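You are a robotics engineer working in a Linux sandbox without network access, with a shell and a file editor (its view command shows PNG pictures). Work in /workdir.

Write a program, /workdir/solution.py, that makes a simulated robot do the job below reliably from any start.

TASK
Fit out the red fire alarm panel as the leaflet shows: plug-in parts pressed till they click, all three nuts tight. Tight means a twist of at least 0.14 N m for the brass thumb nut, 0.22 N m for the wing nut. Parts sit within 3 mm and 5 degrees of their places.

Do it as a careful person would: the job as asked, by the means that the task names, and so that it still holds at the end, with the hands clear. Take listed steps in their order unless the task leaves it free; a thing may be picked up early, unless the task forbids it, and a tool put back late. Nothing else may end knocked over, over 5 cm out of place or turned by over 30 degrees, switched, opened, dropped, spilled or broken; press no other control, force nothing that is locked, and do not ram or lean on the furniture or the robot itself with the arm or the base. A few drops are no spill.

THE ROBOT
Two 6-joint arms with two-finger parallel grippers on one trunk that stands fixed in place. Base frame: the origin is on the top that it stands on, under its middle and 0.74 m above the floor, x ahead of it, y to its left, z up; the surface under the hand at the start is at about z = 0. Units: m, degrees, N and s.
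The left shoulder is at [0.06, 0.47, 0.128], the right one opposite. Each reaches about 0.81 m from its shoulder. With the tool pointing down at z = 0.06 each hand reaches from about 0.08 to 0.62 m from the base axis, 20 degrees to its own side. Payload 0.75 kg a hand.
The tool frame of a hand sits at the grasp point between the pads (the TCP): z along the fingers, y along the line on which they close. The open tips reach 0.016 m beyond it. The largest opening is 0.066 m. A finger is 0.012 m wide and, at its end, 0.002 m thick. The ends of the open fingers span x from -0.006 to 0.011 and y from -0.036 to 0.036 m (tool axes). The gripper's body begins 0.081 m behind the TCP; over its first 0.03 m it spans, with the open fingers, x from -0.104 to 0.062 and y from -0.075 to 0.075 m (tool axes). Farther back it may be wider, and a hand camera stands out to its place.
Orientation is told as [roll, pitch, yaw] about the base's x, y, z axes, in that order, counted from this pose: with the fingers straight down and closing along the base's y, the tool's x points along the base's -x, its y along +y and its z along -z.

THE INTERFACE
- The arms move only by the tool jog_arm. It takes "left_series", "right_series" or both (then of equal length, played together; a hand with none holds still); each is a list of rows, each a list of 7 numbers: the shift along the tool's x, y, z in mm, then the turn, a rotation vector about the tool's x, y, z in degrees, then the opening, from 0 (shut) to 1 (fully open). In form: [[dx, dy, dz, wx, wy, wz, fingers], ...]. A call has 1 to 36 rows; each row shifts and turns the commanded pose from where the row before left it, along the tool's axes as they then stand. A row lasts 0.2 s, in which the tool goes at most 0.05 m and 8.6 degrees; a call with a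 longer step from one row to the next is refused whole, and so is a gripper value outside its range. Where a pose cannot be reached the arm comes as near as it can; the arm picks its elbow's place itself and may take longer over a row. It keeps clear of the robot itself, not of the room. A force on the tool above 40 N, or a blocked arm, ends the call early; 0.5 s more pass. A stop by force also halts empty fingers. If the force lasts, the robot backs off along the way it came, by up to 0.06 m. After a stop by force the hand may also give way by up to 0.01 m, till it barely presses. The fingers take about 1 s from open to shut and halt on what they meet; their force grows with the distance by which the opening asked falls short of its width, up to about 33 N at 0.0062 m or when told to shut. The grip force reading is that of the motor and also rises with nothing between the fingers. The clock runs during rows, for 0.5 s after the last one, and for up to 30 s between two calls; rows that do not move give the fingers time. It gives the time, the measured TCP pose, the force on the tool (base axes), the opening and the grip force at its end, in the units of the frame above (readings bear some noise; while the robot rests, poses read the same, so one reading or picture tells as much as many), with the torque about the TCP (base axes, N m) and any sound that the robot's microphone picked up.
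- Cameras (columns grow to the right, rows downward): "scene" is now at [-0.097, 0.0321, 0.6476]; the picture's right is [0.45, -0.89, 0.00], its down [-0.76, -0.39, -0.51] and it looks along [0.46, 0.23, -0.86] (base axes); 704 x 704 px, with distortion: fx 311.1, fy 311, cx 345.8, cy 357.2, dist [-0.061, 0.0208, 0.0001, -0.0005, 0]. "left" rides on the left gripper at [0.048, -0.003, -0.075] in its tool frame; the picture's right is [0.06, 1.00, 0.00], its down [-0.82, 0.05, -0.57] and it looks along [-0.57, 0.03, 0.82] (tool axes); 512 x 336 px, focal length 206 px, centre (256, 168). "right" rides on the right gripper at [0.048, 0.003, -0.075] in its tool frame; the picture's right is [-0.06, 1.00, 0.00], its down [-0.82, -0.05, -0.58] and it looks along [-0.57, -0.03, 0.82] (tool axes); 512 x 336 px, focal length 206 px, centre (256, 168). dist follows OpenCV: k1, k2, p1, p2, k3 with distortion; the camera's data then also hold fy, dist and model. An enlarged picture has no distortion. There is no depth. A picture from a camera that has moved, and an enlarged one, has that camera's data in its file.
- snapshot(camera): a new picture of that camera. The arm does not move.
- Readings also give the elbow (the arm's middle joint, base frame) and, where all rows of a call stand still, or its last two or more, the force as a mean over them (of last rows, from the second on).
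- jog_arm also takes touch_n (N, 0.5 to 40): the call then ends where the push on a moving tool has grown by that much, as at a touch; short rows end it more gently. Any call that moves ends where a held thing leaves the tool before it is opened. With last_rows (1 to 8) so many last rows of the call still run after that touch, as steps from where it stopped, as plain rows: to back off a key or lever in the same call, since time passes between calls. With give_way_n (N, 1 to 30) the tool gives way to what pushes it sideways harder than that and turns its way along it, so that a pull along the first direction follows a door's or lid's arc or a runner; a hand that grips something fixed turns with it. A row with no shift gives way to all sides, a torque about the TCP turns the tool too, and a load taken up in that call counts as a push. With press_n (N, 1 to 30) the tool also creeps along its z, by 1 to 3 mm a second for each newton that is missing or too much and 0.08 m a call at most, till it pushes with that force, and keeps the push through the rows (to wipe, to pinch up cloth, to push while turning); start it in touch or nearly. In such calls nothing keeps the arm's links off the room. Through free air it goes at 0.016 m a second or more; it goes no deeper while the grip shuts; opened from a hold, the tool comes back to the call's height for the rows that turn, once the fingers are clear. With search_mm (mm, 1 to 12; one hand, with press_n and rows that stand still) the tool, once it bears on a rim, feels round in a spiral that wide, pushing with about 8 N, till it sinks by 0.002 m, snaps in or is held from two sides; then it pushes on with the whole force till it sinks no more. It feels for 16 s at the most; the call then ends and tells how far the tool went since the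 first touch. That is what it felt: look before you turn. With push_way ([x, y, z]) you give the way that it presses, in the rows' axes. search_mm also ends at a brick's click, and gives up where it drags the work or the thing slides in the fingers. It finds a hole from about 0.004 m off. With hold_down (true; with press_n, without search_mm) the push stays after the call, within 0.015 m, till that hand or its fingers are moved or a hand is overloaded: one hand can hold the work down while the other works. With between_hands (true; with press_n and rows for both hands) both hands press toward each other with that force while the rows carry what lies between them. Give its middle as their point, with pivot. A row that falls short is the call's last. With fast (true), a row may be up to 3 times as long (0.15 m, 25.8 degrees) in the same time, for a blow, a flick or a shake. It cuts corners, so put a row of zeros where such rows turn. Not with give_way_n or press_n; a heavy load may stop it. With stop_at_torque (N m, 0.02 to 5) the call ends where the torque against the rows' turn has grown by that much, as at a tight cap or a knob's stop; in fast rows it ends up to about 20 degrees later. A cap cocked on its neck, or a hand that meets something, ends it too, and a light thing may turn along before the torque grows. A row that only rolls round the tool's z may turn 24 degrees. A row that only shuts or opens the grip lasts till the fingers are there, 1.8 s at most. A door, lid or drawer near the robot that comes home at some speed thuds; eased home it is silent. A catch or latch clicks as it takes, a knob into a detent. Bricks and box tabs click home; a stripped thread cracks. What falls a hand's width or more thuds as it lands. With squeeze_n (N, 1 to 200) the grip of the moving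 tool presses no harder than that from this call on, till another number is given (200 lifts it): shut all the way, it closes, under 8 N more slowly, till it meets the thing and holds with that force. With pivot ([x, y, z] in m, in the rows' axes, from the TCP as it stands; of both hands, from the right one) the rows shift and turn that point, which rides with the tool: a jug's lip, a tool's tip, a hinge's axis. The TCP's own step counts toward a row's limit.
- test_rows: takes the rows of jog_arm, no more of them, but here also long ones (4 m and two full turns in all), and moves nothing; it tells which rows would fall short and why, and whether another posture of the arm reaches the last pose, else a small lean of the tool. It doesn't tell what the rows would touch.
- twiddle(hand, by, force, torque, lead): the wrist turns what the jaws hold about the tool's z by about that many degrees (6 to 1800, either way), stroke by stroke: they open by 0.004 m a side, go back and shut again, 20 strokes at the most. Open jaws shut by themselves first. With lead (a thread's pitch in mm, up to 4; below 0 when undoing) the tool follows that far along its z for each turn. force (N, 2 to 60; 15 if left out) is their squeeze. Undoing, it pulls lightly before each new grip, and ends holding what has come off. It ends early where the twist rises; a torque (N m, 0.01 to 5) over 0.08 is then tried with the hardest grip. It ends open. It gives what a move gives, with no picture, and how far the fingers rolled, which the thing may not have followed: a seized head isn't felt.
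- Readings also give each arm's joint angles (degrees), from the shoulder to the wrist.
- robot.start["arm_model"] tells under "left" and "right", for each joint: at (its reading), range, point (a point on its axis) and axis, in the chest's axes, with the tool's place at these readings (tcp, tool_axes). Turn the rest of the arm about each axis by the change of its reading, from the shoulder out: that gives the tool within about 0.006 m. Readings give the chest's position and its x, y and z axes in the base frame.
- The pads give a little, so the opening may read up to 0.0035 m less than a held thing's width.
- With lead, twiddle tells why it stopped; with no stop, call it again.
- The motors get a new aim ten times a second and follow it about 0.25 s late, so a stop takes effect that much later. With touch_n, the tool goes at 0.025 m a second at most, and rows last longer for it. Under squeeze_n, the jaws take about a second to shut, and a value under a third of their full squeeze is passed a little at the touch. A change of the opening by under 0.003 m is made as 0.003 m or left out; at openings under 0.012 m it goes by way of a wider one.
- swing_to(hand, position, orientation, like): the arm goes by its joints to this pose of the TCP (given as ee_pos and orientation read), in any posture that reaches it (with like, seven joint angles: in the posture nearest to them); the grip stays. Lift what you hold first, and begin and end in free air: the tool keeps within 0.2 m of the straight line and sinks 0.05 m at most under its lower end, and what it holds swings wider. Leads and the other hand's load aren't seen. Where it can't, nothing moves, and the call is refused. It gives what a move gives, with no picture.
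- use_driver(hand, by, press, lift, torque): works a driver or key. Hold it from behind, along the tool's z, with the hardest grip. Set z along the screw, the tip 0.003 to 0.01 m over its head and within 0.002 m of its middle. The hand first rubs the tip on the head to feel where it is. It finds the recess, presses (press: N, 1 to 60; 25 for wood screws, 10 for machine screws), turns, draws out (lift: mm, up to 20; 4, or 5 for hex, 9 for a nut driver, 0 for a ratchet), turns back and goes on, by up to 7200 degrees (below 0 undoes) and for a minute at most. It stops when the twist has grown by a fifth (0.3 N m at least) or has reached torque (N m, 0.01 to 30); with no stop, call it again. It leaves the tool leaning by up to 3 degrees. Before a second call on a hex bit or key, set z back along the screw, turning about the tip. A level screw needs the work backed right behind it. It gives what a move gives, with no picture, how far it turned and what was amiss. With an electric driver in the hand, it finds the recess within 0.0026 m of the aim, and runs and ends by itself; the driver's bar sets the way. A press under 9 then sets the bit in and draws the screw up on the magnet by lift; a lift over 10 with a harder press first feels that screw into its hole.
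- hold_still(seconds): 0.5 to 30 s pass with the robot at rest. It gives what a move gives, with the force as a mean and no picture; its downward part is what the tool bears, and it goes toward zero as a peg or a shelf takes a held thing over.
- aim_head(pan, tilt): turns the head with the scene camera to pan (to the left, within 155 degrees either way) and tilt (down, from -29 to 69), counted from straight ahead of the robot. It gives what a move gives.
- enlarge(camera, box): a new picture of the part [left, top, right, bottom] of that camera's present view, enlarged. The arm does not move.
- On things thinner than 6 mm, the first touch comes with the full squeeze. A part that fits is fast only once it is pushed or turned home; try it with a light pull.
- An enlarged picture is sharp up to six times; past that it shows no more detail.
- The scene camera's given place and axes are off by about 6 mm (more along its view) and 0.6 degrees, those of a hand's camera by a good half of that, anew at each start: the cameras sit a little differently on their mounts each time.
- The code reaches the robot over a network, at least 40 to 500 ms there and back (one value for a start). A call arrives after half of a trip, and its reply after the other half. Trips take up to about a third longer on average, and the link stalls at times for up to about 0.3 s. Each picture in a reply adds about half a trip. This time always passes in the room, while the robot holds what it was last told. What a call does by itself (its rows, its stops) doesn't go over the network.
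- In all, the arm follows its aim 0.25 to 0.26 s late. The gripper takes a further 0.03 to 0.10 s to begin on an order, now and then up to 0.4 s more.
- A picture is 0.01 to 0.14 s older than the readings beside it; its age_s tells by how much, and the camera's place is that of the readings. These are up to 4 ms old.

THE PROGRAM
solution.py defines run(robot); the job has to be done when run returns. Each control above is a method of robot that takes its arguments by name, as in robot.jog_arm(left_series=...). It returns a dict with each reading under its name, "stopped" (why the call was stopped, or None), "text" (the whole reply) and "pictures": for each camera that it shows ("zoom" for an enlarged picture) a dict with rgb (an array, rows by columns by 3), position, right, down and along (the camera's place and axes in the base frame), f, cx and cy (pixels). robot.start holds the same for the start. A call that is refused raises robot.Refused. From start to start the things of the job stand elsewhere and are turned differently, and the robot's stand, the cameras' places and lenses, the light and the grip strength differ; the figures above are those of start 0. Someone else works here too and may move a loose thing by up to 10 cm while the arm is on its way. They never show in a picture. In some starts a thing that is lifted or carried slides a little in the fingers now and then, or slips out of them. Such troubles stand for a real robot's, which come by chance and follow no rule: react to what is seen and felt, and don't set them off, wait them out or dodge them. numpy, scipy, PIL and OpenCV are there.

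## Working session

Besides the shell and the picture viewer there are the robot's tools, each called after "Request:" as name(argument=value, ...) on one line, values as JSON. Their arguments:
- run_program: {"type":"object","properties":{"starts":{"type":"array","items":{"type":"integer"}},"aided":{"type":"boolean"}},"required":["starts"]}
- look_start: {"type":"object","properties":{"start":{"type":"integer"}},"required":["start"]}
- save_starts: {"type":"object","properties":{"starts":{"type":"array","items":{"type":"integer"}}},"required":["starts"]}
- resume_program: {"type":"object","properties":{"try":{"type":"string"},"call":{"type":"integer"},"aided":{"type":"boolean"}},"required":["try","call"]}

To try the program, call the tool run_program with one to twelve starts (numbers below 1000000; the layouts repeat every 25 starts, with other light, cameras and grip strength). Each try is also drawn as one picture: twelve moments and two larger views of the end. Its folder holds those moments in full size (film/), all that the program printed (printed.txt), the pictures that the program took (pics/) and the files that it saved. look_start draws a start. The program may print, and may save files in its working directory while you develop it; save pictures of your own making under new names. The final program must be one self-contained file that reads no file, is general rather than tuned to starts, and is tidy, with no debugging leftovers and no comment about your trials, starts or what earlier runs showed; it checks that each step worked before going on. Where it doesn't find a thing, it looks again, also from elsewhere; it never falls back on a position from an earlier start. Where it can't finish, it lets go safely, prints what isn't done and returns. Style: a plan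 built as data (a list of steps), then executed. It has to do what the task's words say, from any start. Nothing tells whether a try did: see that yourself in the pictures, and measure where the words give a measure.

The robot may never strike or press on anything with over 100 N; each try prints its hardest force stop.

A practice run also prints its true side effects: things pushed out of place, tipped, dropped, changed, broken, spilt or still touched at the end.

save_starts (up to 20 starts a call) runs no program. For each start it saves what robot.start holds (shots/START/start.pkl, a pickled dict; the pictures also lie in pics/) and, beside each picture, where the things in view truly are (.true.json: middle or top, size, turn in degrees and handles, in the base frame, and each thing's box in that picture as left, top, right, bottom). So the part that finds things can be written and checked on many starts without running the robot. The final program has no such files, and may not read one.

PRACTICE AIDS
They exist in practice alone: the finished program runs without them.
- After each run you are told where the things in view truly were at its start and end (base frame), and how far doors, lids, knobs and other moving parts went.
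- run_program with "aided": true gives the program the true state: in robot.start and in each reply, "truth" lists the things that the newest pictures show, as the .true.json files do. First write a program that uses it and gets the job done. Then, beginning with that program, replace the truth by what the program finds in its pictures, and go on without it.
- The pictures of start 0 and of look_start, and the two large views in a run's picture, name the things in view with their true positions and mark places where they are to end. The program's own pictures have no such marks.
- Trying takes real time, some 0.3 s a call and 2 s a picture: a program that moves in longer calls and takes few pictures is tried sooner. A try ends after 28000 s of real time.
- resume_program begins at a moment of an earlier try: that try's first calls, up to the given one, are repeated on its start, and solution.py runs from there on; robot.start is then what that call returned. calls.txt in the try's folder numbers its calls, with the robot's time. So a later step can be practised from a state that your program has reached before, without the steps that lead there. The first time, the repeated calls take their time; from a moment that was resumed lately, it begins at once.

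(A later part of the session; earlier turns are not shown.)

```bash
cd /workdir && cat src/j_planning.py
```

```text
# ---------------------------------------------------------------------------
# Planning: which hand takes a thing how, and where it is set down for a new grasp if one will not do.
# ---------------------------------------------------------------------------

ROOM_BLOCKS = blocks(np.eye(4), spans([(-500, 1000, -1500, 1500, -100, 0), (735, 1000, -1500, 1500, 0, 1000),
                                       span(-30, 0, 140, 100, 60, 700)]))
EASY_LOW, EASY_HIGH = np.array([[-170, -100, 29, -125, 15, -168], [170, 68.5, 148, 125, 120, 168]]) * DEG
EASE = np.array([10, 6, 30, 70, 20, 25]) * DEG
UNEASE = np.array([1, 1, 3, 2, 1, 1])
MOST_TILT = 50 * DEG
HOVER = 0.04
SPARE_OPENING = 7
COST_OF_SETTING_DOWN, COST_OF_STANDING_A_CARD, COST_OF_PUTTING_BACK = 3.0, 5.0, 15.0
WIDE_BERTH, COST_OF_SHORTFALL = 0.03, 0.12 / MM
FOLDS = np.array([(-5, 100, 0, 85), (-33, 105, 0, 108)]) * DEG    # the middle joints of an arm that is drawn in
EYE = (0.048, 0, -0.075)    # about where a hand's camera is in the tool's frame


def obstacles(things):
    """A thing that is out of sight counts where it was last seen."""
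    lost = [blocks(t.last_seen, t.kind.hull) for t in things if t.T is None and t.last_seen is not None]
    return np.vstack([ROOM_BLOCKS, ROBOT_BLOCKS, *(thing.blocks for thing in placed(things)), *lost])


def opening_for(width):
    """How far the fingers open, in millimetres, to take or leave something so wide."""
    return min(max(width + SPARE_OPENING, 13), FULL_OPENING / MM)


def tilts(tools):
    return np.arccos(np.clip(-tools[..., 2, 2], -1, 1))


def ways_to_set_down(thing, askew):
    """Upright, or as it lies; one that cannot be stood up in one move may go on another face.

    A wing nut rights itself from a lean, and lies still only on its wings' ends."""
    kind, now = thing.kind, levelled(thing.T)
    lying = bool(now[2, 2] < 0.5)
    if kind is WING_NUT:
        return [UPRIGHT, turn(x=34 * DEG), ON_WINGS] + [thing.T] * (lying and askew)
    roundabout = lying and (now[2, 2] < -0.5 or all(abs(now[2, axis]) > 0.5 for axis, _, _ in kind.grips if axis < 2) and kind.turns < 3)
    return [UPRIGHT] + [now] * lying + [rest for rest in kind.rests if abs(rest[2, 2]) < 0.5 and roundabout]


def posture_cost(q):
    room = np.nan_to_num(np.minimum(q - EASY_LOW, EASY_HIGH - q), nan=-1)
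    return np.where((room > 0).all(-1), np.maximum(1 - room / EASE, 0) ** 2 @ UNEASE, np.inf)


def reach_cost(arm, tools):
    """How ill these poses, and those above them, suit an arm."""
    return sum(posture_cost(joint_angles(arm.shoulder, raised(tools, z))) for z in (0, HOVER)) + (tilts(tools) / MOST_TILT) ** 2


def crowding_cost(tools, widths, fixed, least=0.5 * MM, rises=(0, 0.015, HOVER)):
    """How near the hand comes to other things on its way down to these poses; what lies beneath it counts less."""
    beneath = (fixed[:, 3:5].min(1) > 0.045) & (fixed[:, 2] + fixed[:, 5] < 0.02)
    gap, lowest = np.zeros((2, len(tools)))
    for width in np.unique(widths):
        boxes, these = hand_boxes(width, opening_for(width)), widths == width
        gap[these] = np.min([clearance(blocks(raised(tools[these], z), boxes), fixed[~beneath]) for z in rises], 0)
        lowest[these] = clearance(blocks(tools[these], boxes), fixed[beneath])
    free, gap = (gap > least) & (lowest > least - 0.5 * MM), np.minimum(gap, lowest + 3 * MM)
    return np.where(free, 2.5 * np.maximum(1 - gap / (5 * MM), 0) ** 2 + 0.5 * (1 - gap / FAR_ENOUGH), np.inf)


@functools.lru_cache(maxsize=None)
def grasps_of(kind):
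    """The tool's poses in a thing's own frame, the widths gripped there, and the cost of each grasp.

    A card is best held so that the hand's camera sees its face."""
    rows, depths = [], {WING_NUT: (4, 2.5), CARD: (2.5, 1, -0.5, -2)}.get(kind, (2.5, 1, -0.5))
    for axis, width, spots in kind.grips:
        flips = (1, -1) if kind.turns == 1 or axis == 2 else (1,)
        for spot, angle, flip, depth in itertools.product(spots, range(0, 360, 15), flips, depths):
            y = flip * np.eye(3)[axis]
            z = rotation(y * angle * DEG) @ np.eye(3)[axis - 1]
            tool = pose(np.multiply(spot, MM), np.c_[np.cross(y, z), y, z])
            tool = tool @ shift(-PAD_MIDDLE, 0, depth * MM - TIP)
            edge_on = max(1 - abs(unit(apply(tool, EYE) - kind.middle)[0]) / 0.38, 0) if kind is CARD else 0
            rows.append((tool, width, 0.15 * (4 - depth) + 1.5 * norm(spot[:2]) * MM / kind.size.max() + 5 * edge_on))
    tools, widths, costs = map(np.array, zip(*rows))
    own = blocks(np.eye(4), kind.hull)
    free = np.array([clearance(blocks(tool[None], hand_boxes(w + 1, opening_for(w))), own)[0] > 0 for tool, w in zip(tools, widths)])
    return tools[free], widths[free], costs[free]


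def clear_spots(things, kind):
    """Spots where a thing can be set down, within reach of both hands and of each."""
    grid = np.array(list(itertools.product(np.arange(0.08, 0.5, 0.02), np.arange(-0.4, 0.41, 0.02), [0])))
    whole_case = [blocks(t.T, spans([span(0, 0, 300, 220, 0, 30)])) for t in placed(things) if t.kind is CASE]
    radius, fixed = norm(kind.size[:2]) / 2 + 4 * MM, np.vstack([obstacles(things), *whole_case])
    grid[:, 2] = [ground_at(things, point) for point in grid]
    probes = np.array([pose(point) for point in grid])
    rim = np.array(circle(0, 0, 2 * radius, 0, 8))
    level = [point[2] < 8 * MM and all(abs(ground_at(things, point + p) - point[2]) < MM for p in rim) for point in grid]
    cost = np.where(level, 0.0, np.inf)
    for weight, spare, low in ((np.inf, 0, 2), (2, 15, 8), (1, 35, 15), (0.5, 80, 45)):
        side = 2 * (radius / MM + spare)
        cost += np.where(clearance(blocks(probes, spans([span(0, 0, side, side, low, 150)])), fixed) > 0, 0, weight)
    spots = []
    for wish in ((0.17, 0), (0.2, 0), (0.22, 0.15), (0.22, -0.15)):
        best = np.argmin(cost + np.linalg.norm((grid[:, :2] - wish) * (5, 20), axis=1))
        spots += [grid[best]] * bool(np.isfinite(cost[best]))
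        cost[np.linalg.norm(grid - grid[best], axis=1) < 0.05] = np.inf
    return spots


class Route:
    """The cheapest chain of grasps that takes a thing from where it is to its seat or, with no seat, out of the way.

    With askew, it may begin with a grasp that is not square to the thing's faces and serves only to fetch it."""

    def __init__(self, arms, things, thing, seat=None, tilt_cost=0, shunned=(), askew=False):
        self.arms, self.thing, self.kind, self.shunned = arms, thing, thing.kind, shunned
        self.others = [t for t in things if t is not thing]
        self.fixed = obstacles(self.others)
        self.tools, self.widths, self.own_cost = grasps_of(self.kind)
        self.skewed = np.zeros(len(self.tools), bool)
        lying = shift(z=max(0, ground_at(self.others, thing.middle) - apply(thing.T, self.kind.corners)[:, 2].min())) @ thing.T
        if self.kind is WING_NUT and lying[2, 2] < 0.5:
            self.add_grounded_grasps(lying)
        if thing.holder:
            self.add_grasps(inverse(thing.grasp)[None], [thing.width], [0], thing.askew)
        elif askew:
            self.add_skewed_grasps(lying)
        self.held = np.arange(len(self.tools)) < bool(thing.holder)
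        self.least_gaps = np.where(self.held, -1.5 * MM, 0.5 * MM)
        self.seat, self.stations, self.station_costs = seat, [], np.zeros((0, len(arms), len(self.tools)))
        self.seat_costs = np.full((len(arms), len(self.tools)), np.inf)
        if thing.holder:
            self.first_costs = self.seat_costs.copy()
            self.first_costs[arms.index(thing.holder), 0] = 0
        else:
            self.first_costs, variants = self.site_costs(lying, as_found=True)
        if seat is not None:
            self.seat_costs = self.site_costs(seat)[0] + np.where(self.skewed, np.inf, tilt_cost * (tilts(self.tools) / (45 * DEG)) ** 2)
        self.solve()
        if self.cost > COST_OF_SETTING_DOWN + 1 + self.first_costs.min():
            self.add_stations()
        self.works = bool(np.isfinite(self.cost))
        self.arm, self.width, self.askew = arms[self.first[0]], self.widths[self.first[1]], self.skewed[self.first[1]]
        if not thing.holder:
            self.grasp = inverse(self.kind.likenesses[variants[self.first]] @ self.tools[self.first[1]])

    def add_grasps(self, tools, widths, costs, skewed):
        self.tools, self.widths, self.own_cost = np.vstack([tools, self.tools]), np.r_[widths, self.widths], np.r_[costs, self.own_cost]
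        self.skewed = np.r_[np.full(len(tools), skewed), self.skewed]

    def add_skewed_grasps(self, T):
        """Adds grasps from every side that a hand can reach, with the fingertips clear of the ground."""
        angles = list(itertools.product(range(0, 360, 10), range(-48, 49, 8), (-24, -12, 0, 12, 24)))
        axes, corners = Rotation.from_euler("ZYX", angles, degrees=True).as_matrix() @ TOOL_DOWN, apply(T, self.kind.corners)
        for axis, _, spots in self.kind.grips:
            skews = np.arccos(np.minimum(np.abs(axes[:, :, 1] @ T[:3, axis]), 1)) * (self.kind.turns < 3 or axis == 2)
            for spot in apply(T, np.multiply(spots, MM)):
                tools = np.array([pose(spot, R) for R in axes]) @ shift(-PAD_MIDDLE, 0, 2.5 * MM - TIP)
                widths = 2 * np.ceil(np.abs(axes[:, :, 1] @ (corners - spot).T).max(1) / MM)
                slope, heel = np.abs(axes[:, 2, 1]) * (widths / 2 + 5.5) * MM, np.abs(axes[:, 2, 0]) * 5.5 * MM
                tips = np.maximum(spot[2] - 2 * MM, corners[:, 2].min() + slope + heel + 1.5 * MM)
                tools[:, 2, 3] += tips - (spot[2] - 2 * MM)
                keep = (skews < 40 * DEG) & (widths < 58) & (tilts(tools) < MOST_TILT) & (tips + slope - heel < corners[:, 2].max() - 3 * MM)
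                keep[keep] = np.isfinite(np.min([reach_cost(arm, tools[keep]) for arm in self.arms], 0))
                self.add_grasps(inverse(T) @ tools[keep], widths[keep], 2 + (skews[keep] / (15 * DEG)) ** 2, True)

    def add_grounded_grasps(self, T):
        """Adds grasps that take a lying wing nut however it has rolled, with a fingertip down on the ground."""
        across, ground, middle = unit(T[:3, 0] * (1, 1, 0.7)), apply(T, self.kind.corners)[:, 2].min(), apply(T, (0, 0, 0.011))
        for y, pitch in itertools.product((across, -across), np.arange(-48, 49, 8) * DEG):
            down = unit(y * y[2] - UP)
            z = rotation(y * pitch) @ down
            tool = pose(axes=np.c_[np.cross(y, z), y, z])
            toe = apply(tool, (PAD_MIDDLE + np.clip(-20 * tool[2, 0], -5.7, 6) * MM, 0, TIP))
            tool[:3, 3] = middle + down * (ground + (1.1 + 24.5 * abs(y[2])) * MM - middle[2]) / down[2] - toe
            self.add_grasps((inverse(T) @ tool)[None], [35.5], [0.8 + abs(y[2]) * (4 + 30 * pitch ** 2)], False)

    def turning_cost(self, T):
        """A thing that is held askew cannot be turned over."""
        return np.where(self.skewed & (T[2, :3] @ self.thing.T[2, :3] < 0.8), np.inf, 0)

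    def site_costs(self, T, as_found=False):
        """The cost of each grasp for each arm at a pose of the thing, and which of its likenesses that is for."""
        tools = (T @ self.kind.likenesses)[:, None] @ self.tools
        costs = np.full((len(self.arms), *tools.shape[:2]), np.inf)
        upright = tilts(tools) < (MOST_TILT if T[2, 3] < 0.07 else 80 * DEG) + 8 * DEG * self.held
        for cost, arm in zip(costs, self.arms):
            cost[upright] = reach_cost(arm, tools[upright])
            if as_found:
                cost[upright] += 0.15 * np.nan_to_num(np.abs(joint_angles(arm.shoulder, tools[upright]) - arm.joints)).max(1)
            for shunned_arm, tool in self.shunned:
                cost += 2.0 * (shunned_arm is arm) * (np.abs(tools - tool)[..., :3, :] * (1, 1, 1, 10) < 0.35).all((-1, -2))
        usable = np.isfinite(costs).any(0)
        grasp = np.nonzero(usable)[1]
        costs[:, usable] += crowding_cost(tools[usable], self.widths[grasp], self.fixed, self.least_gaps[grasp])
        return costs.min(1) + self.own_cost + self.turning_cost(T), costs.argmin(1)

    def add_stations(self):
        """Adds places to set the thing down; those that the route uses are then weighed with the things round them."""
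        kind, tables, weighed, spots = self.kind, [], set(), clear_spots(self.others, self.kind)
        for rest in ways_to_set_down(self.thing, bool(self.skewed.any())):
            lying = kind.resting(rest, 0, 0, 0)
            tools = (lying @ kind.likenesses)[:, None] @ self.tools
            variant, grasp = np.nonzero(tilts(tools) < MOST_TILT + 8 * DEG * self.held)
            low = crowding_cost(tools[variant, grasp], self.widths[grasp], ROOM_BLOCKS[:1], self.least_gaps[grasp], (0,))
            low += COST_OF_STANDING_A_CARD / 2 * (kind is CARD and lying[2, 2] > 0.5)
            variant, grasp, low = (a[np.isfinite(low)] for a in (variant, grasp, low))
            for spot, yaw in itertools.product(spots, range(0, 360 // (kind.turns if rest is UPRIGHT else 1), 30)):
                place = pose(spot) @ turn(z=yaw * DEG)
                table = np.full(self.seat_costs.shape, np.inf)
                for row, arm in zip(table, self.arms):
                    np.minimum.at(row, grasp, reach_cost(arm, place @ tools[variant, grasp]) + low)
                self.stations.append(place @ lying)
                tables.append(table + self.own_cost + self.turning_cost(lying))
        if self.thing.holder and self.seat is None:
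            weighed.add(len(tables))
            self.stations.append(self.as_taken())
            tables.append(self.first_costs + COST_OF_PUTTING_BACK)
        self.station_costs = np.array(tables).reshape(-1, *self.seat_costs.shape)
        for _ in range(40):
            unweighed = set(self.solve()) - weighed
            if not unweighed:
                break
            for i in unweighed:
                self.station_costs[i] = np.maximum(self.station_costs[i], self.site_costs(self.stations[i])[0])
            weighed |= unweighed

    def as_taken(self):
        """The held thing's pose with the hand back where it took it up."""
        T = self.thing.T @ inverse(self.thing.gripped) @ self.thing.grasp
        before, now = (apply(at, self.kind.corners)[:, 2].min() for at in (self.thing.T, T))
        return shift(z=max(before - now, 0)) @ T

    def solve(self):
        """Works back from the seat; gives the numbers of the stations on the best route."""
        holding, levels = self.seat_costs, []
        for _ in range(0 if not self.stations else 1 if self.seat is None else 2):
            onward = (self.station_costs + (0 if self.seat is None else holding)).reshape(len(self.stations), -1)
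            via = self.station_costs + (onward.min(1) + COST_OF_SETTING_DOWN)[:, None, None]
            levels.append((np.where(via.min(0) < self.seat_costs, via.argmin(0), -1), onward.argmin(1)))
            holding = np.minimum(self.seat_costs, via.min(0))
        total = self.first_costs + holding
        self.cost, self.first = total.min(), np.unravel_index(total.argmin(), total.shape)
        state, used = self.first, []
        for choice, onward in reversed(levels):
            if choice[state] < 0:
                break
            used.append(choice[state])
            state = np.unravel_index(onward[used[-1]], total.shape)
        self.station = self.stations[used[0]] if used else None
        return used

    def next_pose(self):
        """Where the held thing goes next, turned as suits the hand best."""
        T = self.seat if self.station is None else self.station
        return T @ self.kind.likenesses[self.site_costs(T)[1][self.first]]


class Wrench:
    """The arm that turns a nut on its stud from above, and the first and last angles of its wrist."""

    def __init__(self, arms, others, nut):
        self.nut, (self.width, height, inset) = nut, (15, 3.2, 1.5) if nut.kind is WING_NUT else (20, 7.2, 0.7)
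        self.grasp, self.sweep = pose((0, 0, height * MM + TIP), TOOL_DOWN) @ shift(-inset * MM), round(nut.kind.size[0] / MM)
        choices, angles = [], np.linspace(EASY_LOW[5], EASY_HIGH[5], 23) * 0.98
        for arm in arms:
            q = joint_angles(arm.shoulder, nut.T @ self.grasp)
            ease = reach_cost(arm, nut.T @ self.grasp @ turn(z=-q[5])) if np.isfinite(q).all() else np.inf
            if np.isfinite(ease):
                tools = np.array([nut.T @ self.grasp @ turn(z=a - q[5]) for a in angles])
                free = np.isfinite(crowding_cost(tools, np.full(len(tools), self.sweep), obstacles(others), MM, (0,)))
                runs = [[a for a, _ in run] for clear, run in itertools.groupby(zip(angles, free), lambda p: p[1]) if clear]
                choices += [(ease - 0.2 * len(run), arm, run[0], run[-1]) for run in runs if run[-1] - run[0] > 2.2 * math.pi / nut.kind.turns]
        if not choices:
            raise Trouble(f"the {nut.kind.name} cannot be turned")
        _, self.arm, self.first, self.last = min(choices, key=lambda c: c[0])

    def start(self):
        """The tool's pose at which the next stroke begins."""
        wrist = joint_angles(self.arm.shoulder, self.nut.T @ self.grasp)[5]
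        begin = self.first + (wrist - self.first) % (2 * math.pi / self.nut.kind.turns)
        return self.nut.T @ turn(z=wrist - begin) @ self.grasp


def fingertip_on(arms, others, thing):
    """The arm with which shut fingers can bear on the middle of a seated thing's top, and its tool in the thing's frame."""
    top = thing.T @ shift(z=thing.kind.size[2])
    tools = np.array([top @ turn(z=yaw * DEG) @ turn(y=pitch * DEG) @ pose(axes=TOOL_DOWN) @ shift(-PAD_MIDDLE, 0, -TIP)
                      for yaw in range(0, 360, 15) for pitch in (0, -10, 10, -20, 20, -30, 30)])
    costs = np.array([reach_cost(arm, tools) for arm in arms]) + 10 * tilts(tools) ** 2
    costs += crowding_cost(tools, np.zeros(len(tools), int), obstacles(others))
    if not np.isfinite(costs.min()):
        raise Trouble(f"the {thing.kind.name} cannot be pressed")
    arm, tool = np.unravel_index(costs.argmin(), costs.shape)
    return arms[arm], inverse(thing.T) @ tools[tool]


def overlook(arm, point, things):
    """A pose of the tool from which its camera sees the bench round a point from above, or None."""
    tools = np.array([pose(point) @ turn(z=yaw * DEG) @ turn(y=pitch * DEG) @ pose(axes=TOOL_DOWN) @ shift(z=-0.19)
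                      for yaw in range(0, 360, 15) for pitch in (-30, -15, 0, 15, 30)])
    cost = posture_cost(joint_angles(arm.shoulder, tools)) + 2 * tilts(tools) + np.abs(tools[:, 0, 1])
    cost[clearance(blocks(tools, hand_boxes(0, 66) + np.r_[0, 0, 0, [0.015] * 3]), obstacles(things)) < 6 * MM] = np.inf
    return tools[cost.argmin()] if np.isfinite(cost.min()) else None


def viewpoint(arm, thing, others, near):
    """A pose of the tool, not far from some joints, from which its camera sees a thing's telling faces aslant."""
    tools = []
    for yaw, pitch, slant, away in itertools.product(range(0, 360, 15), (-45, -25, 0, 25), (18, 38), (0.15, 0.2)):
        R = turn(z=yaw * DEG) @ turn(y=pitch * DEG) @ pose(axes=TOOL_DOWN)
        sight = np.array([-math.sin(slant * DEG), 0, math.cos(slant * DEG)])
        tools.append(pose(thing.middle) @ R @ pose(-arm.mount[:3, 3] - (away + thing.kind.size.max() / 3) * sight))
    tools = np.array(tools)
    eyes, q = (tools @ arm.mount)[:, :3, 3], joint_angles(arm.shoulder, tools)
    sights = unit(thing.middle - eyes)
    faces = thing.T[:3, :1] if thing.kind is CARD else thing.T[:3, thing.kind.turns:3] if thing.kind.marked and thing.kind.turns < 3 else UP[:, None]
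    telling = np.abs(sights @ faces).min(1)
    cost = posture_cost(q) + 0.3 * np.nan_to_num(np.abs(q - near)).max(1) + 8 * np.linalg.norm(eyes - thing.middle, axis=1)
    cost += 8 * np.maximum(0.55 - telling, 0) + 3 * np.abs(sights[:, 2] + 0.8)
    roomy = hand_boxes(0, 66) + np.r_[0, 0, 0, [0.01] * 3]
    order = np.argsort(cost)[:min(60, np.isfinite(cost).sum())]
    order = order[clearance(blocks(tools[order], roomy), obstacles([thing, *others])) > 6 * MM][:15]
    if not len(order):
        raise Trouble(f"the {thing.kind.name} cannot be looked at")
    spots = apply(thing.T, thing.kind.middle + 0.35 * thing.kind.size * list(itertools.product((-1, 0, 1), repeat=3)))
    for i in order:
        view = View(arm.lens, tools[i] @ arm.mount)
        cost[i] += 6 * np.mean(view.cast(view.pixels(spots), bodies_near(others, thing.middle))[0] < view.depth(spots))
    return tools[order[cost[order].argmin()]]


def carried_blocks(arm, jaws, load):
    """The room that a hand needs, with what it holds, while its fingers go to an opening."""
    own = blocks(np.eye(4), hand_boxes(*sorted(round(width / MM) for width in (jaws, arm.opening))))
    return own if load is None else np.vstack([own, blocks(load.grasp, load.kind.hull)])


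def moved(own, T):
    return np.c_[apply(T, own[:, :3]), own[:, 3:6], (T[:3, :3] @ own[:, 6:].reshape(-1, 3, 3)).reshape(-1, 9)]


def headroom(arm, T, own, fixed):
    """The least rise over a pose at which the hand has room all round."""
    rises = np.arange(0, 0.125, 0.008)
    tools = np.array([shift(z=z) @ T for z in rises])
    within_reach = np.logical_and.accumulate(np.isfinite(posture_cost(joint_angles(arm.shoulder, tools))) | (rises == 0))
    gap = clearance(np.array([moved(own, tool) for tool in tools[within_reach]]), fixed)
    return rises[np.argmax(np.minimum(gap, 11 * MM) - 0.04 * rises[within_reach])]


def travel_path(arm, goal, own, fixed):
    """Joints that take the hand clear of everything to the goal; the farther from both ends, the wider the berth it keeps."""
    def room(joints):
        tools = np.array([tool_pose(arm.shoulder, q) for q in joints])
        return tools[:, :3, 3], clearance(np.array([moved(own, T) for T in tools]), fixed, WIDE_BERTH)

    def ways_out(q):
        T = tool_pose(arm.shoulder, q)
        lowest, inward = corners_of(moved(own, T))[..., 2].min(), (arm.shoulder[:3, 3] - T[:3, 3]) * (1, 1, 0)
        easier = unit(inward) * np.sign(norm(inward) - 0.3)
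        poses = [pose(back * easier + max(height - lowest, 0.01) * UP) @ T for height in (0.07, 0.12, 0.17) for back in (0, 0.03, 0.08)]
        above = [p for p in joint_angles(arm.shoulder, np.array(poses)) if np.isfinite(posture_cost(p))]
        above.append(q + np.array([0, -1, 0, 0, 1, 0]) * max(0.12 - lowest, 0.02) / 0.5)
        return [[q], *([q, p] for p in above), *([q, p, np.r_[p[0], fold, p[5]]] for p in above for fold in FOLDS)]

    @functools.lru_cache(maxsize=None)
    def shortfall(a, b):
        places, gaps_along = room(np.linspace(a, b, 2 + int(np.abs(np.subtract(b, a) * (20, 20, 15, 8, 8, 5)).max())))
        wanted = np.minimum((end_gaps + 0.2 * np.linalg.norm(places[:, None] - ends, axis=2)).min(1), WIDE_BERTH)
        return np.inf if (gaps_along < np.minimum(wanted, 9 * MM) - 5 * MM).any() else max((wanted - gaps_along).max() - MM, 0)

    def length(stops):
        return sum(0.15 + np.abs((b - a) * (1.5, 3, 2, 1, 1, 1)).max() for a, b in itertools.pairwise(stops))

    def ways():
        outs, backs = ways_out(arm.joints), ways_out(goal)
        yield from sorted(((out, back) for out in outs for back in backs), key=lambda way: length(way[0] + way[1][::-1]))
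        for via in np.random.default_rng().uniform(EASY_LOW, EASY_HIGH, (150, 6)):
            via[0] = (arm.joints[0] + goal[0]) / 2 + via[0] / 4
            yield from ((out + [via], back) for out in outs[:4] for back in backs[:4] if best is None)

    (ends, end_gaps), best, least = room([arm.joints, goal]), None, np.inf
    for out, back in ways():
        stops = out + back[::-1]
        legs = [*itertools.pairwise(out), *itertools.pairwise(back), (out[-1], back[-1])]
        costs = (length(stops) + COST_OF_SHORTFALL * shortfall(tuple(a), tuple(b)) for a, b in legs)
        if length(stops) < least and len(costs := list(itertools.takewhile(lambda cost: cost < least, costs))) == len(legs):
            best, least = stops, max(costs)
    if best is None:
        raise Trouble(f"no clear way for the {arm.side} arm")
    return [q for a, b in itertools.pairwise(best) for q in [*arm.sweep(b, a), b]]
```

```bash
cd /workdir && cat src/i_survey.py src/g_calibration.py
```

```text
# ---------------------------------------------------------------------------
# Finding things: pictures are laid onto a map of the bench, on which colour and edges tell where to look closer.
# ---------------------------------------------------------------------------

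SUPPORTS, FACING_ROBOT = (MAT, REST, CASE, BOARD), (LEAFLET, NEIGHBOUR)
WORKPLACE_HALF_WIDTH = 0.57
ROBOT_BLOCKS = blocks(np.eye(4), spans([span(5, 0, 100, 100, 0, 15), span(-20, 0, 100, 66, 0, 250)]
                                       + [span(60, y, *size) for y in (-470, 470)
                                          for size in ((204, 130, 0, 12), (130, 204, 0, 12), (124, 124, 0, 100))]))


class Thing:
    """One thing on the bench. T is its pose, or None while that is not known.

    While a hand holds it, grasp is its pose in the tool's frame, and gripped that pose as it was planned."""

    def __init__(self, kind):
        self.kind, self.T = kind, None
        self.votes, self.examined, self.fitted, self.wound, self.secured = None, False, False, False, False
        self.holder, self.grasp, self.gripped, self.width, self.askew = None, None, None, 0, False
        self.last_seen, self.misses, self.failures = None, [], 0

    def doubt(self):
        """It was not seen where it should be: it is looked at once more if it had been examined, else sought."""
        if not self.examined:
            self.misses.append(self.middle)
            self.last_seen, self.T = self.T, None
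        self.examined = False

    @property
    def shape(self):
        """A block's marks count once it is known which way up it is."""
        return self.kind.shape if self.kind.marked and self.votes is None else self.kind.close

    @property
    def middle(self):
        return apply(self.T, self.kind.middle)

    @property
    def body(self):
        return self.shape, self.T

    @property
    def blocks(self):
        return blocks(self.T, self.kind.hull)


def placed(things):
    return [thing for thing in things if thing.T is not None and not thing.holder]


def bodies_near(things, point, reach=0.07):
    return [t.body for t in placed(things) if norm(t.middle - point) < reach + norm(t.kind.size) / 2]


def ground_at(things, point):
    """The height of what a loose part at this spot would lie on."""
    levels = [0.0]
    for thing in placed(things):
        if thing.kind in SUPPORTS and (np.abs(apply(inverse(thing.T), point)[:2]) < thing.kind.hull[0, 3:5]).all():
            levels.append(thing.T[2, 3] + 2 * thing.kind.hull[0, 5])
    return max(levels)


class Survey:
    CELL, LEVEL, CORNER, CELLS = 1.5 * MM, 0.01, np.array([-0.02, -0.64]), (489, 999)
    GOOD, FAIR, SURE = 0.33, 0.42, 0.52

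    def __init__(self, views, things):
        self.views, self.things = views, things
        self.points = self.point(np.moveaxis(np.indices(self.CELLS, np.float32), 0, -1))
        self.source, margin = np.full(self.CELLS, -1, np.int8), np.zeros(self.CELLS, np.float32)
        tones = np.zeros((*self.CELLS, 3), np.float32)
        for i, view in enumerate(views):
            pixels = view.pixels(self.points)
            inside = np.minimum(pixels, np.array([view.width, view.height]) - 1 - pixels).min(2)
            better = (inside > margin) & (view.depth(self.points) > 0.03) & ~view.behind(view.screens, pixels, 9)
            tones[better], margin[better], self.source[better] = view.sample(view.tones, pixels)[better], inside[better], i
        self.seen = cv2.erode((self.source >= 0).astype(np.uint8), np.ones((5, 5))) > 0
        self.edges = edge_maps(tones, 0.012 + views[0].grain)
        bare = self.seen & ~self.covered(placed(things)) & (np.abs(self.points[..., 0] - 0.3) < 0.25)
        self.bench = np.median(tones[bare if bare.any() else self.seen], axis=0)
        self.tints = self.tint(tones)

    def point(self, cells):
        flat = self.CORNER.astype(np.float32) + np.float32(self.CELL) * cells
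        return np.concatenate([flat, np.full_like(flat[..., :1], self.LEVEL)], -1)

    def tint(self, tones):
        return (tones - self.bench) @ np.array([[1 / 3, 1, 0], [1 / 3, -1, 1], [1 / 3, 0, -1]], np.float32)

    def paint(self, outlines, filled):
        """The cells onto which the cameras see these sets of points."""
        result = np.zeros(self.CELLS, bool)
        for i, view in enumerate(self.views):
            mask, eye = np.zeros(self.CELLS, np.uint8), view.T[:3, 3]
            for points in outlines:
                flat = eye + (points - eye) * ((eye[2] - self.LEVEL) / np.maximum(eye[2] - points[:, 2:], 0.05))
                cells = np.rint((flat[:, :2] - self.CORNER) / self.CELL).astype(np.int32)
                if filled:
                    cv2.fillConvexPoly(mask, cv2.convexHull(cells[:, ::-1]), 1)
                else:
                    mask[tuple(cells[((cells >= 0) & (cells < self.CELLS)).all(1)].T)] = 1
            result |= (self.source == i) & (mask if filled else cv2.dilate(mask, np.ones((4, 4)))).astype(bool)
        return result

    def covered(self, things):
        return self.paint(corners_of(np.vstack([ROBOT_BLOCKS, *(thing.blocks for thing in things)])), True)

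    def enclosure(self, free):
        """How far each cell is ringed, at the distance of a small part's outline, by edges."""
        sides = []
        for k, edges in enumerate(self.edges):
            way = np.array([math.cos(k * math.pi / 8), math.sin(k * math.pi / 8)])

            def stroke(start, end):
                ends = (tuple(int(round(v)) for v in 11 + at) for at in (start, end))
                return cv2.line(np.zeros((23, 23), np.uint8), *ends, 1)

            along = stroke(3 * way[::-1] * (1, -1), 3 * way[::-1] * (-1, 1))[8:15, 8:15].astype(np.float32)
            edges = cv2.filter2D(edges * free, -1, along / along.sum())
            sides.append([cv2.dilate(edges, stroke(4 * sign * way, 10.5 * sign * way), borderValue=0) for sign in (-1, 1)])
        rings = [(sum(four) - np.maximum.reduce(four)) / 3 for four in (sides[k] + sides[k + 4] for k in range(4))]
        return cv2.GaussianBlur(np.maximum.reduce(rings), (0, 0), 2)

    def oddness(self, free):
        """How much each cell differs from the bench, or from the flat thing, that lies beneath it."""
        zones, result = np.zeros(self.CELLS, np.int8), np.zeros(self.CELLS, np.float32)
        for i, thing in enumerate((t for t in placed(self.things) if t.kind in SUPPORTS), 1):
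            zones[self.paint(corners_of(thing.blocks[:1]), True)] = i
        for i in np.unique(zones[free]):
            plain = zone = free & (zones == i)
            for limit in (0.3, 0.12, 0.12):
                share = cv2.blur(plain.astype(np.float32), (45, 45))[..., None] + 1e-4
                change = np.linalg.norm(self.tints - cv2.blur(self.tints * plain[..., None], (45, 45)) / share, axis=2)
                plain = zone & (change < limit)
            result[zone] = (change ** 4 / (change ** 4 + 0.11 ** 4))[zone]
        return result

    @staticmethod
    def likeness(kind, tints):
        leeway = np.array([kind.tint[3], *[0.06 + 0.17 * norm(kind.tint[1:3])] * 2], np.float32)
        return np.exp(-0.5 * (((tints - kind.tint[:3].astype(np.float32)) / leeway) ** 2).sum(-1))

    def cue(self, kind, free):
        """For each cell, how likely a thing of this kind is there, and for a flat one how it would be turned."""
        alike, texture = self.likeness(kind, self.tints), np.maximum.reduce(self.edges)
        if kind.size.max() < CARD.size.max():
            unlined = ~self.paint([apply(t.T, t.kind.shape.points) for t in placed(self.things) if t.kind in SUPPORTS], False)
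            odd = np.abs(cv2.GaussianBlur(alike * self.oddness(free & unlined), (0, 0), 6))
            return np.sqrt(odd) * (self.enclosure(free & unlined) + 0.01) * free, None
        if kind in (SUPPLY, DISPLAY, BATTERY, CARD):
            marks = np.sqrt(alike) * texture if kind in (SUPPLY, DISPLAY) else alike
            return cv2.GaussianBlur(marks * free, (0, 0), kind.size.max() / 5 / self.CELL) * free, None
        marks = np.where(free, texture if kind is LEAFLET else np.sqrt(alike), 0.3 * (kind is REST))
        coarse = cv2.resize(marks, None, fx=1 / 3, fy=1 / 3, interpolation=cv2.INTER_AREA)
        half = kind.size[:2] * (1, 2.8 if kind is LEAFLET else 1) / 2
        reach = int(norm(half + 0.02) / self.CELL / 3)
        grid = np.moveaxis(np.indices((2 * reach + 1,) * 2) - reach, 0, -1) * 3 * self.CELL
        yaws, matches = (np.arange(-98, -81, 4) if kind in FACING_ROBOT else np.arange(0, 180, 4)) * DEG, []
        for yaw in yaws:
            beyond = (np.abs(grid @ turn(z=yaw)[:2, :2]) - half).max(2)
            template = (beyond < 0) - 1.0 * ((beyond > 0) & (beyond < 0.02))
            matches.append(cv2.filter2D(coarse, -1, template.astype(np.float32), borderType=cv2.BORDER_CONSTANT))
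        return tuple(cv2.resize(m, self.CELLS[::-1], interpolation=cv2.INTER_NEAREST)
                     for m in (np.max(matches, 0), yaws[np.argmax(matches, 0)]))

    def best_views(self, point):
        return sorted(self.views, key=lambda v: -np.min([p := v.pixels(point), (v.width, v.height) - p]))

    def settle(self, kind, T, others):
        """Fits a thing from a rough pose; its score counts edges and colour."""
        radius, leaning = norm(kind.size) / 2, kind is BOARD or np.abs(T[2, :3]).max() < math.cos(3 * DEG)
        views = self.best_views(apply(T, kind.middle))[:1 if radius < 0.1 else 2]
        tips = 4 * DEG if leaning or radius < 0.045 else 0.4 * DEG
        stiffness = doubt((0.01, 0.01, 6 * MM if leaning and radius > 0.03 else 1.5 * MM), (tips, tips, 0.2))
        fit = refine(views, kind.shape, T, stiffness, others, (4, 2.2, 1.3) if radius < 0.06 else (9, 5, 2.5, 1.3))
        spots = apply(fit.T, kind.middle + kind.size * np.random.default_rng(0).uniform(-0.45, 0.45, (150, 3)))
        pixels = views[0].pixels(spots)
        pixels = pixels[views[0].inside(pixels)]
        pixels = pixels[views[0].cast(pixels, [(kind.shape, fit.T), *others])[1] == 0]
        alike = self.likeness(kind, self.tint(views[0].sample(views[0].tones, pixels))) if len(pixels) > 20 else [0]
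        fit.score *= min(1.0, float(np.percentile(alike, 75)) / 0.5) ** 0.5
        return fit

    def locate(self, kind, spot, view, yaw, anyhow):
        """The best fit of a thing near a spot of the map, lying as it mostly does or anyhow."""
        others = [] if kind is CASE else bodies_near(self.things, spot)
        radius, poses = norm(kind.size) / 2, []
        for rest in kind.rests if anyhow or kind in (THUMB_NUT, WING_NUT) else kind.rests[:1]:
            ground = 8 * MM if kind is BOARD else 0 if yaw is not None else ground_at(self.things, spot)
            height = apply(kind.resting(rest, 0, 0, ground), kind.middle)[2]
            x, y, _ = view.on_level(view.pixels(spot), min(height, 0.015) if kind in SUPPORTS else height)
            whole = 360 / max(kind.turns if abs(rest[2, 2]) > 0.9 else 1, 2 if kind.marked or kind in FACING_ROBOT else 1)
            if yaw is None:
                yaws = np.arange(0, whole, 15 if radius < 0.03 else 10) * DEG
            else:
                yaws = yaw + np.add.outer(np.arange(0, whole, 180), (-3, 0, 3)).ravel() * DEG
            poses += [kind.resting(turn(z=a) @ rest, x, y, ground) for a in yaws]
        reach, grain = min(12 * MM + 0.3 * radius, 0.03), max(0.9 * MM, radius / 40)
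        starts = search(view, kind.shape, poses, reach, others, grain, keep=4 if yaw is None else 2)
        starts = [T for score, T in starts if score > 0.8 * starts[0][0]]
        if kind is BOARD:
            starts = [T @ turn(y=a * DEG) for T in starts[:1] for a in (0, 7, -7)] + starts[1:]
        fit = max((self.settle(kind, T, others) for T in starts), key=lambda f: f.score, default=Fit(None))
        if anyhow and kind.grips and 0.15 < fit.score < self.SURE:
            fit = fit_leaning(view, kind.shape, fit, lambda T: self.settle(kind, T, others), others, grain)
        return fit

    def confirm(self, thing):
        """Checks that a thing is still about where it was; forgets its place if it is not."""
        kind, view, T, thing.T = thing.kind, self.best_views(thing.middle)[0], thing.T, None
        others = [] if kind in SUPPORTS else bodies_near(self.things, T[:3, 3])
        starts = search(view, kind.shape, [T], 5 * MM + 0.06 * kind.size.max(), others, 1.2 * MM, keep=1)
        fit = self.settle(kind, starts[0][1], others) if starts else Fit(None)
        thing.T, thing.last_seen = fit.T if fit.score > self.GOOD else None, T

    def spots(self, kind, anywhere):
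        """Where to look for a thing of this kind, the likeliest first: (point, view, yaw)."""
        beneath = () if kind in SUPPORTS else SUPPORTS if anywhere else (MAT, REST)
        free = self.seen & ~self.covered([t for t in placed(self.things) if t.kind not in beneath])
        for centre in [t for t in placed(self.things) if t.kind in (CASE, LEAFLET) and kind is not NEIGHBOUR][-1:]:
            free &= np.abs(self.points[..., 1] - centre.T[1, 3]) < WORKPLACE_HALF_WIDTH
        cue, yaws = self.cue(kind, free)
        apart = int(np.clip(0.3 * kind.size.max(), 0.012, 0.035) / self.CELL)
        if yaws is None:
            cue = cue * (cue == cv2.dilate(cue, np.ones((apart, apart))))
        while cue.max() > 0:
            cell = np.unravel_index(cue.argmax(), cue.shape)
            cv2.circle(cue, (int(cell[1]), int(cell[0])), apart, 0, -1)
            yield self.points[cell].astype(float), self.views[self.source[cell]], None if yaws is None else yaws[cell]

    def find(self, thing, least_score, anywhere=False):
        """Looks for a thing where and how it mostly lies, or else in every way."""
        kind, best = thing.kind, Fit(None, least_score)
        enough = self.FAIR if kind in (*SUPPORTS, NEIGHBOUR) else self.SURE
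        for spot, view, yaw in itertools.islice(self.spots(kind, anywhere), 9 if anywhere else 5):
            fit = self.locate(kind, spot, view, yaw, anywhere)
            if fit.score > best.score:
                middle = apply(fit.T, kind.middle)
                fit.score -= 0.08 * sum(norm(p - middle) < 0.014 for p in thing.misses)
                taken = any(norm(t.middle - middle) < 0.012 for t in placed(self.things) if t.kind not in SUPPORTS)
                best = fit if fit.score > best.score and not taken else best
            if best.T is not None and best.score > enough:
                break
        thing.T, thing.votes, thing.examined = best.T, None, False
# ---------------------------------------------------------------------------
# The head's camera, and the calibration of all three cameras on the case.
# ---------------------------------------------------------------------------

class Head:
    ERRORS = np.r_[[5 * MM, 5 * MM, 8 * MM], [0.6 * DEG] * 3]

    def __init__(self, robot):
        self.robot = robot
        self.errors = np.zeros(6)
        self.lens, self.facing = robot.start["pictures"]["scene"], None

    def set_errors(self, errors):
        self.errors = errors

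    def camera(self, reading):
        return reading @ nudged(np.eye(4), self.errors)

    def error_rates(self, reading, point):
        return lever(point - self.camera(reading)[:3, 3]) @ np.kron(np.eye(2), reading[:3, :3])

    def face(self, pan, tilt=52):
        if self.facing != (pan, tilt):
            self.robot.aim_head(pan=pan, tilt=tilt)
            self.lens, self.facing = self.robot.snapshot(camera="scene")["pictures"]["scene"], (pan, tilt)

    def look(self, point, radius):
        """An enlarged picture of what lies so far round a point."""
        wide = View(self.lens, self.camera(camera_pose(self.lens)))
        flat = (wide.pixels(point) - wide.centre) / wide.f
        k1, k2 = (*self.lens.get("dist", ()), 0, 0)[:2]
        pixel = wide.centre + wide.f * flat * (1 + k1 * (flat @ flat) + k2 * (flat @ flat) ** 2)
        box = zoom_box(pixel, wide.f * radius / wide.depth(point), wide.width, wide.height)
        picture = self.robot.enlarge(camera="scene", box=box)["pictures"]["zoom"]
        view = View(picture, self.camera(camera_pose(picture)))
        view.reading = camera_pose(picture)
        return view

    def survey(self):
        """Pictures that cover the bench."""
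        views = []
        for pan, columns in ((45, (0.66, 0.38)), (5, (0.12, -0.12)), (-30, (-0.38,))):
            self.face(pan)
            views += [self.look(np.array([x, y, 0]), 0.22) for y in columns for x in (0.16, 0.48)]
        return views


class Calibration:
    """Finds the errors of the cameras' given poses, and the place of the case, from fits of case and fingers."""

    SLOP = np.r_[[0.15 * MM] * 3, [0.04 * DEG] * 3]

    def __init__(self, eyes, case):
        self.eyes, self.case, self.sightings = eyes, case, []
        ends = np.cumsum([3] + [len(eye.ERRORS) for eye in eyes])
        self.columns = {eye: slice(a, b) for eye, a, b in zip(eyes, ends, ends[1:])}
        self.prior = 1 / np.concatenate([[0.05, 0.05, 0.1]] + [eye.ERRORS for eye in eyes]) ** 2
        self.covariance = np.diag(1 / self.prior)

    def rates(self, eye, reading, point, of_fingers=False):
        J = np.zeros((6, len(self.prior)))
        J[:, self.columns[eye]] = eye.error_rates(reading, point)
        if of_fingers:
            J[:, :self.columns[eye].stop - 6] = 0
        else:
            J[(0, 1, 5), (0, 1, 2)] = -1
        return J

    def spread(self, eye, reading, point):
        """How far off the case may seem to be from a posture, as a covariance."""
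        J = self.rates(eye, reading, point)
        return J @ self.covariance @ J.T

    def add(self, eye, view, fit, of_fingers=False):
        axes = np.kron(np.eye(2), view.T[:3, :3])
        noise = 9 * np.linalg.inv(fit.stiffness + doubt(0.1, 1.0)) + np.diag(self.SLOP ** 2)
        self.sightings.append((eye, view.reading, inverse(view.T) @ fit.T, axes.T @ np.linalg.inv(noise) @ axes, of_fingers))

    def solve(self):
        for _ in range(4):
            errors = np.concatenate([np.zeros(3)] + [eye.errors for eye in self.eyes])
            normal, pull = np.diag(self.prior), -self.prior * errors
            for eye, reading, seen, weight, of_fingers in self.sightings:
                camera = eye.camera(reading)
                axes = np.kron(np.eye(2), camera[:3, :3])
                miss = difference(camera @ seen, camera @ inverse(eye.mount) if of_fingers else self.case)
                weight = axes @ weight @ axes.T
                weight = weight / math.sqrt(1 + miss @ weight @ miss / 20)
                J = self.rates(eye, reading, (camera @ seen)[:3, 3], of_fingers)
                normal, pull = normal + J.T @ weight @ J, pull - J.T @ weight @ miss
            self.covariance = np.linalg.inv(normal)
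            step = self.covariance @ pull
            self.case = nudged(self.case, np.r_[step[:2], 0, 0, 0, step[2]])
            for eye in self.eyes:
                eye.set_errors(eye.errors + step[self.columns[eye]])

    def sight_case(self, eye, view, shape):
        """Fits the case in a view, looking as widely as the errors still allow, and learns from it."""
        view.T = eye.camera(view.reading)
        spread = self.spread(eye, view.reading, self.case[:3, 3]) + np.diag(np.r_[[MM] * 3, [0.3 * DEG] * 3] ** 2)
        sizes = 3 * np.sqrt(np.diag(spread))
        turns = np.linspace(-sizes[5], sizes[5], 1 + 2 * min(6, int(sizes[5] / (1.5 * DEG))))
        starts = search(view, shape, [self.case @ turn(z=a) for a in turns], min(max(sizes[:2]), 0.06), grain=2 * MM)
        fits = [refine([view], shape, T, np.linalg.inv(9 * spread), spreads=(4, 2.5, 1.5, 0.9), guess=self.case)
                for _, T in starts[:2 if sizes[0] > 8 * MM else 1]]
        fit = max(fits, key=lambda f: f.score, default=Fit(self.case))
        if fit.score > 0.42 and fit.count > 120:
            self.add(eye, view, fit)
            self.solve()
        return fit

    def sight_fingers(self, arm, views, openings):
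        """Fits the fingers in views at several openings, which gives the camera's place on the hand."""
        shapes = [Shape(finger_solids(opening / MM), 1.0) for opening in openings]
        for view in views:
            view.T, view.reading, view.screens = arm.camera(arm.reading), arm.reading, []
        stiffness = doubt(4 * MM, 0.3 * DEG, arm.tool)
        starts = [arm.tool @ shift(*d) for d in itertools.product((-4 * MM, 0, 4 * MM), repeat=3) if sum(map(bool, d)) < 2]
        fit = max((refine(views, shapes, T, stiffness, spreads=(9, 5, 2.5, 1.2), guess=arm.tool) for T in starts),
                  key=lambda f: f.score)
        if fit.score > 0.4:
            self.add(arm, views[0], fit, of_fingers=True)
            self.solve()
        return fit

    def best_postures(self, arm, postures, count):
        """Picks those that tell most about the arm's errors."""
        covariance, chosen, here = self.covariance.copy(), [], arm.joints
        noise = np.r_[[0.3 * MM] * 3, [0.15 * DEG] * 3]
        rates = [self.rates(arm, q - arm.zeros, self.case[:3, 3]) / noise[:, None]
                 * (0.25 / norm(arm.camera(q - arm.zeros)[:3, 3] - self.case[:3, 3])) ** 1.5 for q in postures]
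        for _ in range(count):
            gains = [np.linalg.slogdet(np.eye(6) + J @ covariance @ J.T)[1] - 0.3 * np.abs(q - here).max()
                     for q, J in zip(postures, rates)]
            best = int(np.argmax(gains))
            J, here = rates.pop(best), postures.pop(best)
            covariance -= covariance @ J.T @ np.linalg.solve(np.eye(6) + J @ covariance @ J.T, J @ covariance)
            chosen.append(here)
        return chosen
```

```bash
cd /workdir && for k in 12 13 14 15 16 17 18 19 20 21 22 23; do echo "== $k: $(grep -c TROUBLE runs/021_start$k/trace.txt) troubles; $(grep -o '^   [0-9]*s' runs/021_start$k/trace.txt | tail -1)"; awk '/^STEP/{s=$2} /^TROUBLE|^FAILED/{sub(/ #.*/,""); print s, $0}' runs/021_start$k/trace.txt | uniq -c | cut -c1-110 | head -14; done; ls runs/021_start12
```

```text
== 12: 8 troubles;    7s
      8  TROUBLE the panel case is not in sight
== 13: 2 troubles;    2304s
      1 6 TROUBLE the white plug is not in its seat
      1 14 TROUBLE the display did not enter its seat
== 14: 9 troubles;    2486s
      1 1 TROUBLE the thumb nut is not where it was
      2 19 TROUBLE the fingers missed the wing nut
      1 19 TROUBLE the wing nut is not where it was
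      1 19 TROUBLE the right arm was stopped: stopped in row 1 (right hand): the held thing left the tool; the
      2 19 TROUBLE the wing nut is not where it was
      1 19 TROUBLE no way to handle the wing nut
      1 19 TROUBLE the wing nut is not where it was
      1 19 FAILED 19
== 15: 280 troubles;    1959s
      8 3 TROUBLE the left arm was stopped: None
      1 3 FAILED 3
      8 3 TROUBLE the left arm was stopped: None
      8 4 TROUBLE the left arm was stopped: None
      1 4 FAILED 4
      8 4 TROUBLE the left arm was stopped: None
      8 5 TROUBLE the left arm was stopped: None
      1 5 FAILED 5
      8 5 TROUBLE the left arm was stopped: None
      8 6 TROUBLE the left arm was stopped: None
      1 6 FAILED 6
      8 6 TROUBLE the left arm was stopped: None
      8 7 TROUBLE the left arm was stopped: None
      1 7 FAILED 7
== 16: 12 troubles;    2488s
      2 4 TROUBLE the blue plug is not where it was
      1 5 TROUBLE the left arm was stopped: stopped in row 3 (left hand): the force on the tool passed its lim
      4 10 TROUBLE the relay is not where it was
      1 10 TROUBLE the left arm was stopped: stopped in row 4 (left hand): the arm was blocked (arm near the r
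      3 10 TROUBLE the left arm was stopped: None
      1 10 FAILED 10
      1 13 TROUBLE the fuse did not enter its seat
== 17: 12 troubles;    2488s
      1 0 TROUBLE the circuit board is not where it was
      1 2 TROUBLE the thumb nut is not where it was
      8 14 TROUBLE the right arm was stopped: None
      1 14 FAILED 14
      2 18 TROUBLE the strap did not enter its seat
== 18: 14 troubles;    2648s
      2 0 TROUBLE the circuit board is not where it was
      2 5 TROUBLE the yellow plug is not where it was
      1 15 TROUBLE the left arm was stopped: stopped in row 6 (left hand): the held thing left the tool; the c
      1 17 TROUBLE the battery is not where it was
      1 17 TROUBLE the fingers missed the battery
      6 17 TROUBLE the battery is not where it was
      1 17 FAILED 17
      1 19 TROUBLE the fingers did not get round the wing nut
== 19: 0 troubles;    63s
== 20: 13 troubles;    3149s
      2 9 TROUBLE the relay is not where it was
      1 14 TROUBLE the display went awry in its socket
      1 16 TROUBLE the left arm was stopped: stopped in row 7 (left hand): the held thing left the tool; the c
      1 17 TROUBLE the battery is not in its seat
      2 19 TROUBLE the fingers missed the wing nut
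      1 19 TROUBLE the wing nut is not where it was
      1 19 TROUBLE the fingers missed the wing nut
      1 19 TROUBLE the right arm was stopped: stopped in row 13 (right hand): the held thing left the tool; th
      1 19 TROUBLE the left arm was stopped: stopped in row 3 (left hand): the held thing left the tool; the c
      2 19 TROUBLE no way to handle the wing nut
      1 19 FAILED 19
== 21: 1 troubles;    2187s
      1 15 TROUBLE the power supply is not where it was
== 22: 4 troubles;    2425s
      1 6 TROUBLE the right arm was stopped: None
      1 9 TROUBLE the relay did not enter its seat
      1 19 TROUBLE the fingers missed the wing nut
      1 19 TROUBLE the wing nut is not where it was
== 23: 2 troubles;    2040s
      1 6 TROUBLE the white plug is not where it was
      1 19 TROUBLE the right arm was stopped: stopped in row 4 (right hand): the held thing left the tool; the
calls.txt
film
film.png
joints.pkl
log.pkl
pics
printed.txt
solution.py
trace.txt
```

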